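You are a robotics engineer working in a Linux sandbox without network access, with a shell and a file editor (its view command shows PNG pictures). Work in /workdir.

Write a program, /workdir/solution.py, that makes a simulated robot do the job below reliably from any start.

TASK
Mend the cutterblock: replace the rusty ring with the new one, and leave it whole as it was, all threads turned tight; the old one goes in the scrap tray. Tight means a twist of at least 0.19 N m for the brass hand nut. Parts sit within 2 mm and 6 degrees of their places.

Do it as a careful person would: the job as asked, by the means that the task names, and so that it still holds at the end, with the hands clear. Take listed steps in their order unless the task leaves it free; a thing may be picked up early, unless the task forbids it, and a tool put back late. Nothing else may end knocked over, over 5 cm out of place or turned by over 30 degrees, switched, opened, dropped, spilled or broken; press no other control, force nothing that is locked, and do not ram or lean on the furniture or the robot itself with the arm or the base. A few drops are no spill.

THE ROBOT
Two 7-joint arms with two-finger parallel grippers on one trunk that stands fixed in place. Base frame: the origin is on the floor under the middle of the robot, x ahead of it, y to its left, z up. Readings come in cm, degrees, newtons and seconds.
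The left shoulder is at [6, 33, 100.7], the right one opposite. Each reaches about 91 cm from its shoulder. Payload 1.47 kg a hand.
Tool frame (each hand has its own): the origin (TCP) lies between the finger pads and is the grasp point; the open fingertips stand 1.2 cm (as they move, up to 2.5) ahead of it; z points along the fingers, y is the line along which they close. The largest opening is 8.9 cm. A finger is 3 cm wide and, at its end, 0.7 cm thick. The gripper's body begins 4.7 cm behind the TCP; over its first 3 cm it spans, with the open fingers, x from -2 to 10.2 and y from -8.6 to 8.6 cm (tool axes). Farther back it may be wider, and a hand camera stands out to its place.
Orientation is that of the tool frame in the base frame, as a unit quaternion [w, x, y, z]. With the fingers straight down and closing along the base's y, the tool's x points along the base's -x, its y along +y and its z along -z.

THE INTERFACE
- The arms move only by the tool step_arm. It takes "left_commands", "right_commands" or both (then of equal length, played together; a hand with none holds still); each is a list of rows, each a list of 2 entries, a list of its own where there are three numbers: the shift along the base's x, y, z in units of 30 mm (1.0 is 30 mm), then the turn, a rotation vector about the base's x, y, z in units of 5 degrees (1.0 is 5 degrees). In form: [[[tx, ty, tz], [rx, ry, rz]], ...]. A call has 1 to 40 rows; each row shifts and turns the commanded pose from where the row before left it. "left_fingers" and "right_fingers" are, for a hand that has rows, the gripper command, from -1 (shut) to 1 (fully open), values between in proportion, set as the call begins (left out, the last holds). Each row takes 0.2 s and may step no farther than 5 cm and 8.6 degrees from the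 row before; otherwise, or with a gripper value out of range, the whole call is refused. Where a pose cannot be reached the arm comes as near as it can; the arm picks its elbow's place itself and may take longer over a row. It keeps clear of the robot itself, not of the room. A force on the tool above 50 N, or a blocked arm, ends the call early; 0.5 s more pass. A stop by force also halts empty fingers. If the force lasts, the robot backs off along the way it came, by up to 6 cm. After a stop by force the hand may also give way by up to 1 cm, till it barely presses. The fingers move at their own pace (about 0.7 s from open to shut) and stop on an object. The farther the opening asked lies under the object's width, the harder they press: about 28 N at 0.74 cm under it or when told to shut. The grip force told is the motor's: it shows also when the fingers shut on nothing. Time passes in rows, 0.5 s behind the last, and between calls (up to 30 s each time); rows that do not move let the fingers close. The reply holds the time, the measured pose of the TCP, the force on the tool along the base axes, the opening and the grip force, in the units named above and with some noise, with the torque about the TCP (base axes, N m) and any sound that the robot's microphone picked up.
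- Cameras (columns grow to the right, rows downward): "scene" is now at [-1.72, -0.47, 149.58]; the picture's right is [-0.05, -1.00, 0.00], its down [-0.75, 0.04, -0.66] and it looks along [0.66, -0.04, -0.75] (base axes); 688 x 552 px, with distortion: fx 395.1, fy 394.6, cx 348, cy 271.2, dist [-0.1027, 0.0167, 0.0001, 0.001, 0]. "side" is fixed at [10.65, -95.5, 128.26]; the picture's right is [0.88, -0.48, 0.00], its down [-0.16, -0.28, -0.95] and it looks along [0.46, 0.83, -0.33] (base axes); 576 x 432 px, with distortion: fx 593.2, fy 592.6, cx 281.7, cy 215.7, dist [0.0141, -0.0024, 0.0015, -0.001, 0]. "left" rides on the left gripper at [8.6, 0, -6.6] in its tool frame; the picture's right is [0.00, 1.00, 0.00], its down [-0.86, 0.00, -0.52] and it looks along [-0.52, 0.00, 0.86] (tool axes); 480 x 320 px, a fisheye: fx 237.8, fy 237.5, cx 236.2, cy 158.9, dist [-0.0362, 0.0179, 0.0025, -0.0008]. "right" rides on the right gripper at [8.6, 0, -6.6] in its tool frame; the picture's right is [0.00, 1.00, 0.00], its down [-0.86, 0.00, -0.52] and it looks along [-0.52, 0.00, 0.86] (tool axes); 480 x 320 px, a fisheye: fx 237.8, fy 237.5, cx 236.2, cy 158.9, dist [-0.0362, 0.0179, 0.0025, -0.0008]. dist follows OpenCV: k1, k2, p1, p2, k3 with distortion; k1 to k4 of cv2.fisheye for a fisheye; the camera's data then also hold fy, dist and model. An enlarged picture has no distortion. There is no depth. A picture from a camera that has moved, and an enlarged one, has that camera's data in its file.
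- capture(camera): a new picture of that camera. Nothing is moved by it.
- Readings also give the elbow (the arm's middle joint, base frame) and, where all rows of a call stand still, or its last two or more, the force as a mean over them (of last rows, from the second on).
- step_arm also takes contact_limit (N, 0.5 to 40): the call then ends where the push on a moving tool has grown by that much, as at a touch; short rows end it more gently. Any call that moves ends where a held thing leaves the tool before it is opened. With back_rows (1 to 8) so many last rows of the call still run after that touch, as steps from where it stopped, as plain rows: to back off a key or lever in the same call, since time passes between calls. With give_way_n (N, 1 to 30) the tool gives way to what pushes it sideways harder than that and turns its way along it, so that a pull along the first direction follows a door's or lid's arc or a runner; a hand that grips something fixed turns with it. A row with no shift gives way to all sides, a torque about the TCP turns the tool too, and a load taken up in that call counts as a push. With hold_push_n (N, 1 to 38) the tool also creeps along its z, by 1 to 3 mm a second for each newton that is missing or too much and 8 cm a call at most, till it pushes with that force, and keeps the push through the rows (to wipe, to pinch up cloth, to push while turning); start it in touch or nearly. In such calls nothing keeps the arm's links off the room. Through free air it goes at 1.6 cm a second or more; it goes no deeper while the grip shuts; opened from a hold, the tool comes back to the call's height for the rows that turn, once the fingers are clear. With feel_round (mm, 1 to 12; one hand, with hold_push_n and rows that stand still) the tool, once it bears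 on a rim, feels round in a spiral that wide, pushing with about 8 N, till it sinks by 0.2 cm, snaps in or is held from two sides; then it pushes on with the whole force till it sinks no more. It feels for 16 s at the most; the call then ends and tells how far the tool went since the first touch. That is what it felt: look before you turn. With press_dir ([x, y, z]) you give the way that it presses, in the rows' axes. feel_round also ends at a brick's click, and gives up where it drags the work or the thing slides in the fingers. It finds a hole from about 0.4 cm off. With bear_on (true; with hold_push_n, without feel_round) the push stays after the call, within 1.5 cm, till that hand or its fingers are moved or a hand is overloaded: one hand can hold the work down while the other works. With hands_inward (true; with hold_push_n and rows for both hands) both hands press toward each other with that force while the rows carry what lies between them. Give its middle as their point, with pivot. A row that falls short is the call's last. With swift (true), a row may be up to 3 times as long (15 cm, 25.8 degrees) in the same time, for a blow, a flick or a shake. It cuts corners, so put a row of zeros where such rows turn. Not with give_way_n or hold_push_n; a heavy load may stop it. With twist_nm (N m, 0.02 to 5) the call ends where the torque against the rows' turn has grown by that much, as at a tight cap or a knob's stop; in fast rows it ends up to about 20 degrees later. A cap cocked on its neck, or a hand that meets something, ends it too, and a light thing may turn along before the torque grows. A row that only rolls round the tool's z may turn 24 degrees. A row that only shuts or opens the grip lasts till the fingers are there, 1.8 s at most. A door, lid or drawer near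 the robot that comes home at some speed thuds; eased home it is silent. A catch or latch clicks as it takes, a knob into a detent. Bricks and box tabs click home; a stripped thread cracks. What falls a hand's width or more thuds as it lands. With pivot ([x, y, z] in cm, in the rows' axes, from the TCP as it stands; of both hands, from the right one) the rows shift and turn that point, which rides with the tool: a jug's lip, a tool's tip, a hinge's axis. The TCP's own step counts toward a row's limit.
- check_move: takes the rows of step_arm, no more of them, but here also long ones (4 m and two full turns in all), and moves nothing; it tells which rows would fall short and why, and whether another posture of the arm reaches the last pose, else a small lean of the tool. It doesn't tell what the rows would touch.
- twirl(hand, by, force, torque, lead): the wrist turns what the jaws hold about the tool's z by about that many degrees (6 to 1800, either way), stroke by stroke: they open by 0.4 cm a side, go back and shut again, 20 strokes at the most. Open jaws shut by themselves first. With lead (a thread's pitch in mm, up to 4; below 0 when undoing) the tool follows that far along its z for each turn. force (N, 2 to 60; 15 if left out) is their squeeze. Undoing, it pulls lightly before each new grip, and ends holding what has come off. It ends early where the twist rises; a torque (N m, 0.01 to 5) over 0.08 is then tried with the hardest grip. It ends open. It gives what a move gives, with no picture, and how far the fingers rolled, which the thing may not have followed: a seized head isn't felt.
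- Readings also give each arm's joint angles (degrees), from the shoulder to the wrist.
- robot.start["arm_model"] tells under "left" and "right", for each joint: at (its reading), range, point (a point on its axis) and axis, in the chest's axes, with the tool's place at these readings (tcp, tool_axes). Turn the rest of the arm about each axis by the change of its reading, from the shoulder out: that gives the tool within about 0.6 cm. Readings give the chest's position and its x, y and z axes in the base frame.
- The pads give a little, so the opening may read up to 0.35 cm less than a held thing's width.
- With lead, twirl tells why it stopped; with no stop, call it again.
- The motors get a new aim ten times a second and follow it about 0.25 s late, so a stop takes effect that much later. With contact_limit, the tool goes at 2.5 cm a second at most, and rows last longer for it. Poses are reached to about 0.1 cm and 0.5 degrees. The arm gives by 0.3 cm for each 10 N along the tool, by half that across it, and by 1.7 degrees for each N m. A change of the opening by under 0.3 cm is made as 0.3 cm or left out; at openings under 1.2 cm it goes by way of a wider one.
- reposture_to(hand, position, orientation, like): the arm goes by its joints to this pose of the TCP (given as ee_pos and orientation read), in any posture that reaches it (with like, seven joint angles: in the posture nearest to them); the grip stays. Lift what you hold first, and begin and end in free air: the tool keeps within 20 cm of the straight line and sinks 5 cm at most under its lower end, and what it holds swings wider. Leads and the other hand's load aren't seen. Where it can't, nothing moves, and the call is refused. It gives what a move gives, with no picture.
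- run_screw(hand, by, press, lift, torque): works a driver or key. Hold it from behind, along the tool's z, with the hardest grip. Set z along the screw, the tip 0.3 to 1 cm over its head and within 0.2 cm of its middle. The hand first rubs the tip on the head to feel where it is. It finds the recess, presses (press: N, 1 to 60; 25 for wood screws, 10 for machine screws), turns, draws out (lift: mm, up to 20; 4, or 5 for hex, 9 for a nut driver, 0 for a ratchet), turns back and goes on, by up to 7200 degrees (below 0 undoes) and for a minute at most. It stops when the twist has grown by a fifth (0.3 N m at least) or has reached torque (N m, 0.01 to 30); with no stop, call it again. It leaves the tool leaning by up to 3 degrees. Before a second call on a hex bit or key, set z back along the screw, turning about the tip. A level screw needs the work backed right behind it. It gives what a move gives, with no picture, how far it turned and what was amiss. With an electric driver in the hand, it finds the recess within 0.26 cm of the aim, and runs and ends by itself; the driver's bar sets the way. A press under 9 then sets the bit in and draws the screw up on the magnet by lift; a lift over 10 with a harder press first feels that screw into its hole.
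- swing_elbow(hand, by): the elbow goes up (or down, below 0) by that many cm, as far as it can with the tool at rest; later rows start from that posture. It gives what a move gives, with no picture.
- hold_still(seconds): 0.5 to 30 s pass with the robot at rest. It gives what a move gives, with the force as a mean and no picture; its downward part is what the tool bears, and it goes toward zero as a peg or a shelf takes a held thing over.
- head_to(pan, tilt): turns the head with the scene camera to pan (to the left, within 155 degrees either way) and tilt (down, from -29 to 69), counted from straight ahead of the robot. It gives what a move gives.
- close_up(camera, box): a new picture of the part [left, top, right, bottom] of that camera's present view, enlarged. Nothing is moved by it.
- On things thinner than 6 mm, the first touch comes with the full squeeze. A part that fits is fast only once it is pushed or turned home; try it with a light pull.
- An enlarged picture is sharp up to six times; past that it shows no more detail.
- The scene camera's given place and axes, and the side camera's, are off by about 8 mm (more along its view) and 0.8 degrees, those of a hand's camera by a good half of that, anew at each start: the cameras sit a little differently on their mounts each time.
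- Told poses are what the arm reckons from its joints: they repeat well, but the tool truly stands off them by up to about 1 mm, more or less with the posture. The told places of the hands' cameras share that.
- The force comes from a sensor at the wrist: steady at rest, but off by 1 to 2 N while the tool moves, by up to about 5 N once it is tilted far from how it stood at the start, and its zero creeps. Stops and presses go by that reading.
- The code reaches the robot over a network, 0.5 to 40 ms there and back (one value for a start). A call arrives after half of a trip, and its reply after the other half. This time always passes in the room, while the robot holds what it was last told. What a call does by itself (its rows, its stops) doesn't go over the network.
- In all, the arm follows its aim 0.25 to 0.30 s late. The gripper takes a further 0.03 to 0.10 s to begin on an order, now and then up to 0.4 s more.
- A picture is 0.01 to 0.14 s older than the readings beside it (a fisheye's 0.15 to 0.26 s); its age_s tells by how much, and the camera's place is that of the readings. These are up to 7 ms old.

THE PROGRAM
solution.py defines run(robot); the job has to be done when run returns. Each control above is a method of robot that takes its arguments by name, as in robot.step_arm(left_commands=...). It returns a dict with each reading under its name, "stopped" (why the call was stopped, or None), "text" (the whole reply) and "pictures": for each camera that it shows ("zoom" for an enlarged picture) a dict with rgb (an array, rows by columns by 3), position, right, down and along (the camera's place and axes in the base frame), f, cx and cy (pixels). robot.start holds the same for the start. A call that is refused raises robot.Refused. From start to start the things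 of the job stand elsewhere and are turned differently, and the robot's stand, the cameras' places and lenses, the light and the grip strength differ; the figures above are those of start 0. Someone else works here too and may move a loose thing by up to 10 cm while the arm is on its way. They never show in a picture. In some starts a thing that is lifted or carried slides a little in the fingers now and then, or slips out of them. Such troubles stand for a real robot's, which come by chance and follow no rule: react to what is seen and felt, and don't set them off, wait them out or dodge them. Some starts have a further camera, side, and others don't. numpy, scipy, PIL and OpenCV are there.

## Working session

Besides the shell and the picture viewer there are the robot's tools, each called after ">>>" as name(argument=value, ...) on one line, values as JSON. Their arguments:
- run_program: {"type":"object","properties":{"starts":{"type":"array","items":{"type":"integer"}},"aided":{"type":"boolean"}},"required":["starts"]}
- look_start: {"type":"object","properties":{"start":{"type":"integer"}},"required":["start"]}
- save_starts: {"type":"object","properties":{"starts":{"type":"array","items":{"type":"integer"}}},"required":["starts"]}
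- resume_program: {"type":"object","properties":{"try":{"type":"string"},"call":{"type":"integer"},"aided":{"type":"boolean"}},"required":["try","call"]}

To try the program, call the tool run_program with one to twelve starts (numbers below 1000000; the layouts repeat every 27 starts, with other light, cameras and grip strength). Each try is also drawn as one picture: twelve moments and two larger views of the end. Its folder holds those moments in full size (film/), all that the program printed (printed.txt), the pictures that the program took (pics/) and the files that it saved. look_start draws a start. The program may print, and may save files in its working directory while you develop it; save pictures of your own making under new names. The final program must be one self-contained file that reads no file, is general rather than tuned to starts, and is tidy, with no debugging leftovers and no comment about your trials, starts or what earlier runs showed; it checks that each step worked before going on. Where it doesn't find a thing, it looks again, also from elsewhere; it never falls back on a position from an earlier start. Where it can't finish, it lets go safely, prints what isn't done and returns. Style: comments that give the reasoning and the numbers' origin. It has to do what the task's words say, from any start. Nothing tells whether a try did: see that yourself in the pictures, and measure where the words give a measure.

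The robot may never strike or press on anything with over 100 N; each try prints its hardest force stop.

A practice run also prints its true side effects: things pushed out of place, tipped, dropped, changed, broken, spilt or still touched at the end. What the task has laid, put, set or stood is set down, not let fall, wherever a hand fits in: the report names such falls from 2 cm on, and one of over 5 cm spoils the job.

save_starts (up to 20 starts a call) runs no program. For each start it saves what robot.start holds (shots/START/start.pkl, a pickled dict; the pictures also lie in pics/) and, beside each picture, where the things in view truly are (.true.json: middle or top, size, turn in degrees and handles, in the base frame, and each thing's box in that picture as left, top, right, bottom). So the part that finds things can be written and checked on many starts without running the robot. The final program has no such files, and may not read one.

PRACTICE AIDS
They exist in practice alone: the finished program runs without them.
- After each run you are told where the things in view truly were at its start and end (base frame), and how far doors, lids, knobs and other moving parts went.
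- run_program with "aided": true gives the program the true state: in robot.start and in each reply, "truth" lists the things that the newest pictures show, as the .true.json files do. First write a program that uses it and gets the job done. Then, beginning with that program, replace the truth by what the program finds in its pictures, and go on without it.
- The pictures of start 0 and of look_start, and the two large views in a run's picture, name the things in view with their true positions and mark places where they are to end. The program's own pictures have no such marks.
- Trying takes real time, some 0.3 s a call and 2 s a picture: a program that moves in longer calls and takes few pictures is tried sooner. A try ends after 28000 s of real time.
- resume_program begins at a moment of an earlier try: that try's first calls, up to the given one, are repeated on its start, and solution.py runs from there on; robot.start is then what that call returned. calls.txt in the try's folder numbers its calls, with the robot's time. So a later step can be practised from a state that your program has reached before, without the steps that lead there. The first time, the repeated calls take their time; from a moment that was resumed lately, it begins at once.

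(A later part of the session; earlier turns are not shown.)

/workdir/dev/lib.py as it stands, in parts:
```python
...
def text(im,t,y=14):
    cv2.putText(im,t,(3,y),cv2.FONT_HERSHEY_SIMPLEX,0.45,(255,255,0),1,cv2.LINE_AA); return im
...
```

>>> run_program(starts=[1000,1001,1002,1003,1004,1005,1006,1007,1008,1009,1010,1011])

```text
start 1000: the program ran to its end; ended at 542 s after 342 calls; force stops 0; side effects: none; picture: runs/045_start1000/film.png
truly, at the start (base frame, cm): ring middle [69.5, 12.0, 77.1], turned -70.0 degrees; ring middle [69.5, 12.0, 78.5], turned -50.0 degrees; ring middle [69.5, 12.0, 79.9], turned -30.0 degrees; ring middle [69.5, 12.0, 81.3], turned -10.0 degrees; ring middle [57.1, 7.3, 74.9], turned 83.0 degrees; ring middle [69.5, 12.0, 84.1], turned 30.0 degrees; top collar middle [69.5, 12.0, 85.2], turned 50.0 degrees; guide bearing middle [69.5, 12.0, 86.5], turned -90.0 degrees; brass hand nut middle [69.5, 12.0, 88.1], turned -90.0 degrees; rusty ring middle [69.5, 12.0, 82.7], turned 10.0 degrees; scrap tray top [59.3, -9.2, 74.4], turned -118.0 degrees; scrap tray middle [59.3, -9.2, 75.2], turned -118.0 degrees
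truly, at the end (base frame, cm): ring middle [69.5, 12.0, 77.1], turned -70.0 degrees; ring middle [69.5, 12.0, 78.5], turned -50.0 degrees; ring middle [69.5, 12.0, 79.9], turned -30.0 degrees; ring middle [69.5, 12.0, 81.3], turned -10.0 degrees; ring middle [69.5, 12.0, 82.7], turned 10.0 degrees; ring middle [69.5, 12.0, 84.1], turned 30.0 degrees; top collar middle [69.5, 12.0, 85.2], turned 49.0 degrees; guide bearing middle [69.5, 12.0, 86.5], turned -89.0 degrees; brass hand nut middle [69.5, 12.0, 88.2], turned 41.0 degrees; rusty ring middle [59.5, -9.1, 75.3], turned -78.0 degrees; scrap tray top [59.3, -9.2, 74.4], turned -118.0 degrees; grooved post middle [58.5, -60.5, 82.3], turned -90.0 degrees; setting stand middle [69.5, 12.0, 81.2], turned -90.0 degrees
The cutterblock is mended.

start 1001: the program ran to its end; ended at 570 s after 342 calls; force stops 0; side effects: none; picture: runs/045_start1001/film.png
truly, at the start (base frame, cm): ring middle [69.5, 12.0, 77.1], turned -70.0 degrees; ring middle [69.5, 12.0, 78.5], turned -50.0 degrees; ring middle [69.5, 12.0, 79.9], turned -30.0 degrees; ring middle [69.5, 12.0, 81.3], turned -10.0 degrees; ring middle [55.3, 2.1, 74.9], turned -127.0 degrees; ring middle [69.5, 12.0, 84.1], turned 30.0 degrees; top collar middle [69.5, 12.0, 85.2], turned 50.0 degrees; guide bearing middle [69.5, 12.0, 86.5], turned -90.0 degrees; brass hand nut middle [69.5, 12.0, 88.1], turned -90.0 degrees; rusty ring middle [69.5, 12.0, 82.7], turned 10.0 degrees; scrap tray top [62.5, -14.2, 74.4], turned -127.0 degrees; scrap tray middle [62.5, -14.2, 75.2], turned -127.0 degrees; setting stand middle [69.5, 12.0, 81.2], turned -90.0 degrees
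truly, at the end (base frame, cm): ring middle [69.5, 12.0, 77.1], turned -70.0 degrees; ring middle [69.5, 12.0, 78.5], turned -50.0 degrees; ring middle [69.5, 12.0, 79.9], turned -30.0 degrees; ring middle [69.5, 12.0, 81.3], turned -10.0 degrees; ring middle [69.5, 12.0, 82.7], turned -171.0 degrees; ring middle [69.5, 12.0, 84.1], turned 28.0 degrees; top collar middle [69.5, 12.0, 85.2], turned 48.0 degrees; guide bearing middle [69.5, 12.0, 86.5], turned -90.0 degrees; brass hand nut middle [69.5, 12.0, 88.2], turned 130.0 degrees; rusty ring middle [62.5, -14.1, 75.3], turned -20.0 degrees; scrap tray top [62.5, -14.2, 74.4], turned -127.0 degrees; grooved post middle [58.5, -60.5, 82.3], turned -90.0 degrees; setting stand middle [69.5, 12.0, 81.2], turned -90.0 degrees
The cutterblock is mended.

start 1002: the program ran to its end; ended at 564 s after 346 calls; force stops 0; side effects: none; picture: runs/045_start1002/film.png
truly, at the start (base frame, cm): ring middle [74.5, 27.0, 77.1], turned -70.0 degrees; ring middle [74.5, 27.0, 78.5], turned -50.0 degrees; ring middle [74.5, 27.0, 79.9], turned -30.0 degrees; ring middle [74.5, 27.0, 81.3], turned -10.0 degrees; ring middle [60.5, 10.8, 74.9], turned 100.0 degrees; ring middle [74.5, 27.0, 84.1], turned 30.0 degrees; top collar middle [74.5, 27.0, 85.2], turned 50.0 degrees; guide bearing middle [74.5, 27.0, 86.5], turned -90.0 degrees; brass hand nut middle [74.5, 27.0, 88.1], turned -90.0 degrees; rusty ring middle [74.5, 27.0, 82.7], turned 10.0 degrees; scrap tray top [77.3, -3.0, 74.4], turned -110.0 degrees
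truly, at the end (base frame, cm): ring middle [74.5, 27.0, 77.1], turned -70.0 degrees; ring middle [74.5, 27.0, 78.5], turned -50.0 degrees; ring middle [74.5, 27.0, 79.9], turned -29.0 degrees; ring middle [74.5, 27.0, 81.3], turned -9.0 degrees; ring middle [74.5, 27.0, 82.7], turned 10.0 degrees; ring middle [74.5, 27.0, 84.1], turned 30.0 degrees; top collar middle [74.5, 27.0, 85.2], turned 49.0 degrees; guide bearing middle [74.5, 27.0, 86.5], turned -92.0 degrees; brass hand nut middle [74.5, 27.0, 88.2], turned 134.0 degrees; rusty ring middle [77.0, -3.0, 75.3], turned -7.0 degrees; scrap tray top [77.3, -3.0, 74.4], turned -110.0 degrees; setting stand middle [74.5, 27.0, 81.2], turned -90.0 degrees; grooved post middle [63.5, -45.5, 82.3], turned -90.0 degrees; grooved post middle [63.5, -50.5, 82.3], turned 0.0 degrees
The cutterblock is mended.

start 1003: the program ran to its end; ended at 566 s after 345 calls; force stops 0; side effects: none; picture: runs/045_start1003/film.png
truly, at the start (base frame, cm): ring middle [69.5, 17.0, 77.1], turned -70.0 degrees; ring middle [69.5, 17.0, 78.5], turned -50.0 degrees; ring middle [69.5, 17.0, 79.9], turned -30.0 degrees; ring middle [69.5, 17.0, 81.3], turned -10.0 degrees; ring middle [58.2, 5.5, 74.9], turned 14.0 degrees; ring middle [69.5, 17.0, 84.1], turned 30.0 degrees; top collar middle [69.5, 17.0, 85.2], turned 50.0 degrees; guide bearing middle [69.5, 17.0, 86.5], turned -90.0 degrees; brass hand nut middle [69.5, 17.0, 88.1], turned -90.0 degrees; rusty ring middle [69.5, 17.0, 82.7], turned 10.0 degrees; scrap tray top [68.9, -12.8, 74.4], turned -98.0 degrees; scrap tray middle [68.9, -12.8, 75.2], turned -98.0 degrees
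truly, at the end (base frame, cm): ring middle [69.5, 17.0, 77.1], turned -70.0 degrees; ring middle [69.5, 17.0, 78.5], turned -51.0 degrees; ring middle [69.5, 17.0, 79.9], turned -32.0 degrees; ring middle [69.5, 17.0, 81.3], turned -12.0 degrees; ring middle [69.5, 17.0, 82.7], turned 9.0 degrees; ring middle [69.5, 17.0, 84.1], turned 30.0 degrees; top collar middle [69.5, 17.0, 85.2], turned 50.0 degrees; guide bearing middle [69.5, 17.0, 86.5], turned -89.0 degrees; brass hand nut middle [69.5, 17.0, 88.2], turned 55.0 degrees; rusty ring middle [68.8, -12.7, 75.3], turned -16.0 degrees; scrap tray top [68.9, -12.8, 74.4], turned -98.0 degrees; setting stand middle [69.5, 17.0, 81.2], turned -90.0 degrees; grooved post middle [58.5, -55.5, 82.3], turned -90.0 degrees; grooved post middle [58.5, -60.5, 82.3], turned 0.0 degrees
The cutterblock is mended.

start 1004: the program ran to its end; ended at 572 s after 350 calls; force stops 0; side effects: none; picture: runs/045_start1004/film.png
truly, at the start (base frame, cm): ring middle [69.5, 17.0, 77.1], turned -70.0 degrees; ring middle [69.5, 17.0, 78.5], turned -50.0 degrees; ring middle [69.5, 17.0, 79.9], turned -30.0 degrees; ring middle [69.5, 17.0, 81.3], turned -10.0 degrees; ring middle [58.4, 2.9, 74.9], turned -33.0 degrees; ring middle [69.5, 17.0, 84.1], turned 30.0 degrees; top collar middle [69.5, 17.0, 85.2], turned 50.0 degrees; guide bearing middle [69.5, 17.0, 86.5], turned -90.0 degrees; brass hand nut middle [69.5, 17.0, 88.1], turned -90.0 degrees; rusty ring middle [69.5, 17.0, 82.7], turned 10.0 degrees; scrap tray top [70.4, -2.2, 74.4], turned -100.0 degrees; setting stand middle [69.5, 17.0, 81.2], turned -90.0 degrees; scrap tray middle [70.4, -2.2, 75.2], turned -100.0 degrees
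truly, at the end (base frame, cm): ring middle [69.5, 17.0, 77.1], turned -71.0 degrees; ring middle [69.5, 17.0, 78.5], turned -51.0 degrees; ring middle [69.5, 17.0, 79.9], turned -32.0 degrees; ring middle [69.5, 17.0, 81.3], turned -12.0 degrees; ring middle [69.5, 17.0, 82.7], turned 9.0 degrees; ring middle [69.5, 17.0, 84.1], turned 29.0 degrees; top collar middle [69.5, 17.0, 85.2], turned 50.0 degrees; guide bearing middle [69.5, 17.0, 86.5], turned -88.0 degrees; brass hand nut middle [69.5, 17.0, 88.2], turned 56.0 degrees; rusty ring middle [70.7, -2.0, 75.3], turned -9.0 degrees; scrap tray top [70.4, -2.2, 74.4], turned -100.0 degrees; setting stand middle [69.5, 17.0, 81.2], turned -90.0 degrees; grooved post middle [58.5, -55.5, 82.3], turned -90.0 degrees; grooved post middle [58.5, -60.5, 82.3], turned 0.0 degrees
The cutterblock is mended.

start 1005: the program ran to its end; ended at 575 s after 351 calls; force stops 0; side effects: none; picture: runs/045_start1005/film.png
truly, at the start (base frame, cm): ring middle [69.5, 12.0, 77.1], turned -70.0 degrees; ring middle [69.5, 12.0, 78.5], turned -50.0 degrees; ring middle [69.5, 12.0, 79.9], turned -30.0 degrees; ring middle [69.5, 12.0, 81.3], turned -10.0 degrees; ring middle [55.5, 3.3, 74.9], turned 155.0 degrees; ring middle [69.5, 12.0, 84.1], turned 30.0 degrees; top collar middle [69.5, 12.0, 85.2], turned 50.0 degrees; guide bearing middle [69.5, 12.0, 86.5], turned -90.0 degrees; brass hand nut middle [69.5, 12.0, 88.1], turned -90.0 degrees; rusty ring middle [69.5, 12.0, 82.7], turned 10.0 degrees; scrap tray top [65.8, -20.8, 74.4], turned -79.0 degrees
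truly, at the end (base frame, cm): ring middle [69.5, 12.0, 77.1], turned -70.0 degrees; ring middle [69.5, 12.0, 78.5], turned -50.0 degrees; ring middle [69.5, 12.0, 79.9], turned -30.0 degrees; ring middle [69.5, 12.0, 81.3], turned -10.0 degrees; ring middle [69.5, 12.0, 82.7], turned -170.0 degrees; ring middle [69.5, 12.0, 84.1], turned 30.0 degrees; top collar middle [69.5, 12.0, 85.2], turned 49.0 degrees; guide bearing middle [69.5, 12.0, 86.5], turned -93.0 degrees; brass hand nut middle [69.5, 12.0, 88.2], turned 42.0 degrees; rusty ring middle [65.8, -20.8, 75.3], turned -23.0 degrees; scrap tray top [65.8, -20.8, 74.4], turned -79.0 degrees; grooved post middle [58.5, -60.5, 82.3], turned -90.0 degrees; setting stand middle [69.5, 12.0, 81.2], turned -90.0 degrees
The cutterblock is mended.

start 1006: the program ran to its end; ended at 555 s after 348 calls; force stops 0; side effects: none; picture: runs/045_start1006/film.png
truly, at the start (base frame, cm): ring middle [69.5, 22.0, 77.1], turned -70.0 degrees; ring middle [69.5, 22.0, 78.5], turned -50.0 degrees; ring middle [69.5, 22.0, 79.9], turned -30.0 degrees; ring middle [69.5, 22.0, 81.3], turned -10.0 degrees; ring middle [61.0, 5.2, 74.9], turned -21.0 degrees; ring middle [69.5, 22.0, 84.1], turned 30.0 degrees; top collar middle [69.5, 22.0, 85.2], turned 50.0 degrees; guide bearing middle [69.5, 22.0, 86.5], turned -90.0 degrees; brass hand nut middle [69.5, 22.0, 88.1], turned -90.0 degrees; rusty ring middle [69.5, 22.0, 82.7], turned 10.0 degrees; scrap tray top [65.2, -8.7, 74.4], turned -112.0 degrees; setting stand middle [69.5, 22.0, 81.2], turned -90.0 degrees; scrap tray middle [65.2, -8.7, 75.2], turned -112.0 degrees
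truly, at the end (base frame, cm): ring middle [69.5, 22.0, 77.1], turned -70.0 degrees; ring middle [69.5, 22.0, 78.5], turned -50.0 degrees; ring middle [69.5, 22.0, 79.9], turned -31.0 degrees; ring middle [69.5, 22.0, 81.3], turned -10.0 degrees; ring middle [69.5, 22.0, 82.7], turned 10.0 degrees; ring middle [69.5, 22.0, 84.1], turned 31.0 degrees; top collar middle [69.5, 22.0, 85.2], turned 51.0 degrees; guide bearing middle [69.5, 22.0, 86.5], turned -88.0 degrees; brass hand nut middle [69.5, 22.0, 88.2], turned 47.0 degrees; rusty ring middle [65.0, -8.7, 75.3], turned -15.0 degrees; scrap tray top [65.2, -8.7, 74.4], turned -112.0 degrees; setting stand middle [69.5, 22.0, 81.2], turned -90.0 degrees; grooved post middle [58.5, -50.5, 82.3], turned -90.0 degrees; grooved post middle [58.5, -55.5, 82.3], turned 0.0 degrees; grooved post middle [58.5, -60.5, 82.3], turned 90.0 degrees
The cutterblock is mended.

start 1007: the program ran to its end; ended at 555 s after 349 calls; force stops 0; side effects: none; picture: runs/045_start1007/film.png
truly, at the start (base frame, cm): ring middle [69.5, 17.0, 77.1], turned -70.0 degrees; ring middle [69.5, 17.0, 78.5], turned -50.0 degrees; ring middle [69.5, 17.0, 79.9], turned -30.0 degrees; ring middle [69.5, 17.0, 81.3], turned -10.0 degrees; ring middle [55.6, 7.3, 74.9], turned 27.0 degrees; ring middle [69.5, 17.0, 84.1], turned 30.0 degrees; top collar middle [69.5, 17.0, 85.2], turned 50.0 degrees; guide bearing middle [69.5, 17.0, 86.5], turned -90.0 degrees; brass hand nut middle [69.5, 17.0, 88.1], turned -90.0 degrees; rusty ring middle [69.5, 17.0, 82.7], turned 10.0 degrees; scrap tray top [70.4, -5.0, 74.4], turned -166.0 degrees
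truly, at the end (base frame, cm): ring middle [69.5, 17.0, 77.1], turned -70.0 degrees; ring middle [69.5, 17.0, 78.5], turned -50.0 degrees; ring middle [69.5, 17.0, 79.9], turned -31.0 degrees; ring middle [69.5, 17.0, 81.3], turned -11.0 degrees; ring middle [69.5, 17.0, 82.7], turned 10.0 degrees; ring middle [69.5, 17.0, 84.1], turned 30.0 degrees; top collar middle [69.5, 17.0, 85.2], turned 51.0 degrees; guide bearing middle [69.5, 17.0, 86.5], turned -92.0 degrees; brass hand nut middle [69.5, 17.0, 88.2], turned 44.0 degrees; rusty ring middle [70.4, -4.3, 75.3], turned 5.0 degrees; scrap tray top [70.3, -4.7, 74.4], turned -166.0 degrees; setting stand middle [69.5, 17.0, 81.2], turned -90.0 degrees; grooved post middle [58.5, -55.5, 82.3], turned -90.0 degrees; grooved post middle [58.5, -60.5, 82.3], turned 0.0 degrees
The cutterblock is mended.

start 1008: the program ran to its end; ended at 551 s after 346 calls; force stops 0; side effects: none; picture: runs/045_start1008/film.png
truly, at the start (base frame, cm): ring middle [69.5, 7.0, 77.1], turned -70.0 degrees; ring middle [69.5, 7.0, 78.5], turned -50.0 degrees; ring middle [69.5, 7.0, 79.9], turned -30.0 degrees; ring middle [69.5, 7.0, 81.3], turned -10.0 degrees; ring middle [62.9, -7.0, 74.9], turned 66.0 degrees; ring middle [69.5, 7.0, 84.1], turned 30.0 degrees; top collar middle [69.5, 7.0, 85.2], turned 50.0 degrees; guide bearing middle [69.5, 7.0, 86.5], turned -90.0 degrees; brass hand nut middle [69.5, 7.0, 88.1], turned -90.0 degrees; rusty ring middle [69.5, 7.0, 82.7], turned 10.0 degrees; scrap tray top [69.8, -22.8, 74.4], turned -65.0 degrees
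truly, at the end (base frame, cm): ring middle [69.5, 7.0, 77.1], turned -71.0 degrees; ring middle [69.5, 7.0, 78.5], turned -51.0 degrees; ring middle [69.5, 7.0, 79.9], turned -30.0 degrees; ring middle [69.5, 7.0, 81.3], turned -10.0 degrees; ring middle [69.5, 7.0, 82.7], turned 10.0 degrees; ring middle [69.5, 7.0, 84.1], turned 29.0 degrees; top collar middle [69.5, 7.0, 85.2], turned 48.0 degrees; guide bearing middle [69.5, 7.0, 86.5], turned -91.0 degrees; brass hand nut middle [69.5, 7.0, 88.2], turned 126.0 degrees; rusty ring middle [69.5, -22.8, 75.3], turned -22.0 degrees; scrap tray top [69.8, -22.8, 74.4], turned -65.0 degrees
The cutterblock is mended.

start 1009: the program ran to its end; ended at 602 s after 370 calls; force stops 0; side effects: none; picture: runs/045_start1009/film.png
truly, at the start (base frame, cm): ring middle [69.5, 22.0, 77.1], turned -70.0 degrees; ring middle [69.5, 22.0, 78.5], turned -50.0 degrees; ring middle [69.5, 22.0, 79.9], turned -30.0 degrees; ring middle [69.5, 22.0, 81.3], turned -10.0 degrees; ring middle [82.1, 8.6, 74.9], turned -108.0 degrees; ring middle [69.5, 22.0, 84.1], turned 30.0 degrees; top collar middle [69.5, 22.0, 85.2], turned 50.0 degrees; guide bearing middle [69.5, 22.0, 86.5], turned -90.0 degrees; brass hand nut middle [69.5, 22.0, 88.1], turned -90.0 degrees; rusty ring middle [69.5, 22.0, 82.7], turned 10.0 degrees; scrap tray top [66.3, 2.9, 74.4], turned -99.0 degrees; scrap tray middle [66.3, 2.9, 75.2], turned -99.0 degrees
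truly, at the end (base frame, cm): ring middle [69.5, 22.0, 77.1], turned -69.0 degrees; ring middle [69.5, 22.0, 78.5], turned -49.0 degrees; ring middle [69.5, 22.0, 79.9], turned -28.0 degrees; ring middle [69.5, 22.0, 81.3], turned -9.0 degrees; ring middle [69.5, 22.0, 82.7], turned -169.0 degrees; ring middle [69.5, 22.0, 84.1], turned 30.0 degrees; top collar middle [69.5, 22.0, 85.2], turned 49.0 degrees; guide bearing middle [69.5, 22.0, 86.5], turned -91.0 degrees; brass hand nut middle [69.5, 22.0, 88.2], turned 162.0 degrees; rusty ring middle [66.0, 3.3, 75.3], turned -67.0 degrees; scrap tray top [66.3, 2.9, 74.4], turned -99.0 degrees; setting stand middle [69.5, 22.0, 81.2], turned -90.0 degrees; grooved post middle [58.5, -50.5, 82.3], turned -90.0 degrees; grooved post middle [58.5, -55.5, 82.3], turned 0.0 degrees; grooved post middle [58.5, -60.5, 82.3], turned 90.0 degrees
The cutterblock is mended.

start 1010: the program ran to its end; ended at 580 s after 363 calls; force stops 0; side effects: none; picture: runs/045_start1010/film.png
truly, at the start (base frame, cm): ring middle [69.5, 12.0, 77.1], turned -70.0 degrees; ring middle [69.5, 12.0, 78.5], turned -50.0 degrees; ring middle [69.5, 12.0, 79.9], turned -30.0 degrees; ring middle [69.5, 12.0, 81.3], turned -10.0 degrees; ring middle [69.0, 0.0, 74.9], turned 84.0 degrees; ring middle [69.5, 12.0, 84.1], turned 30.0 degrees; top collar middle [69.5, 12.0, 85.2], turned 50.0 degrees; guide bearing middle [69.5, 12.0, 86.5], turned -90.0 degrees; brass hand nut middle [69.5, 12.0, 88.1], turned -90.0 degrees; rusty ring middle [69.5, 12.0, 82.7], turned 10.0 degrees; scrap tray top [69.7, -18.2, 74.4], turned -82.0 degrees
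truly, at the end (base frame, cm): ring middle [69.5, 12.0, 77.1], turned -69.0 degrees; ring middle [69.5, 12.0, 78.5], turned -49.0 degrees; ring middle [69.5, 12.0, 79.9], turned -28.0 degrees; ring middle [69.5, 12.0, 81.3], turned -8.0 degrees; ring middle [69.5, 12.0, 82.7], turned 12.0 degrees; ring middle [69.5, 12.0, 84.1], turned 31.0 degrees; top collar middle [69.5, 12.0, 85.2], turned 50.0 degrees; guide bearing middle [69.5, 12.0, 86.5], turned -106.0 degrees; brass hand nut middle [69.5, 12.0, 88.2], turned -161.0 degrees; rusty ring middle [69.6, -17.6, 75.3], turned -18.0 degrees; scrap tray top [69.7, -18.2, 74.4], turned -82.0 degrees; grooved post middle [58.5, -60.5, 82.3], turned -90.0 degrees; setting stand middle [69.5, 12.0, 81.2], turned -90.0 degrees
Trying again: the bearing slipped out of the fingers
The cutterblock is mended.

start 1011: the program ran to its end; ended at 555 s after 345 calls; force stops 0; side effects: none; picture: runs/045_start1011/film.png
truly, at the start (base frame, cm): ring middle [69.5, 27.0, 77.1], turned -70.0 degrees; ring middle [69.5, 27.0, 78.5], turned -50.0 degrees; ring middle [69.5, 27.0, 79.9], turned -30.0 degrees; ring middle [69.5, 27.0, 81.3], turned -10.0 degrees; ring middle [55.5, 21.5, 74.9], turned -46.0 degrees; ring middle [69.5, 27.0, 84.1], turned 30.0 degrees; top collar middle [69.5, 27.0, 85.2], turned 50.0 degrees; guide bearing middle [69.5, 27.0, 86.5], turned -90.0 degrees; brass hand nut middle [69.5, 27.0, 88.1], turned -90.0 degrees; rusty ring middle [69.5, 27.0, 82.7], turned 10.0 degrees; scrap tray top [64.9, -2.0, 74.4], turned -69.0 degrees; setting stand middle [69.5, 27.0, 81.2], turned -90.0 degrees
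truly, at the end (base frame, cm): ring middle [69.5, 27.0, 77.1], turned -69.0 degrees; ring middle [69.5, 27.0, 78.5], turned -49.0 degrees; ring middle [69.5, 27.0, 79.9], turned -28.0 degrees; ring middle [69.5, 27.0, 81.3], turned -8.0 degrees; ring middle [69.5, 27.0, 82.7], turned -169.0 degrees; ring middle [69.5, 27.0, 84.1], turned 31.0 degrees; top collar middle [69.5, 27.0, 85.2], turned 50.0 degrees; guide bearing middle [69.5, 27.0, 86.5], turned -87.0 degrees; brass hand nut middle [69.5, 27.0, 88.2], turned 124.0 degrees; rusty ring middle [65.0, -1.8, 75.3], turned -25.0 degrees; scrap tray top [64.9, -2.0, 74.4], turned -69.0 degrees; setting stand middle [69.5, 27.0, 81.2], turned -90.0 degrees; grooved post middle [58.5, -45.5, 82.3], turned -90.0 degrees; grooved post middle [58.5, -50.5, 82.3], turned 0.0 degrees; grooved post middle [58.5, -55.5, 82.3], turned 90.0 degrees; grooved post middle [58.5, -60.5, 82.3], turned -180.0 degrees
The cutterblock is mended.
```

```bash
cd /workdir && tail -8 runs/045_start1010/calls.txt | cut -c1-200; python3 - <<'E'
import glob,os
from PIL import Image, ImageDraw
ims=[]
for s in range(1000,1012):
    fs=sorted((f for f in glob.glob(f'/workdir/runs/045_start{s}/pics/*zoom*.png')),key=lambda f:int(os.path.basename(f).split('_')[0]))
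    for f in fs[-2:]:
        im=Image.open(f).convert('RGB').resize((250,250)); ImageDraw.Draw(im).text((4,4),str(s),fill=(255,255,0)); ims.append(im)
M=Image.new('RGB',(1500,1000))
for k,im in enumerate(ims): M.paste(im,(k%6*250,k//6*250))
M.save('/tmp/a.png')
E
```

```text
356 564.6 s close_up
357 568.9 s step_arm
358 569.9 s hold_still
359 570.0 s capture
360 572.1 s hold_still
361 572.1 s close_up
362 575.0 s step_arm
363 580.5 s step_arm
```

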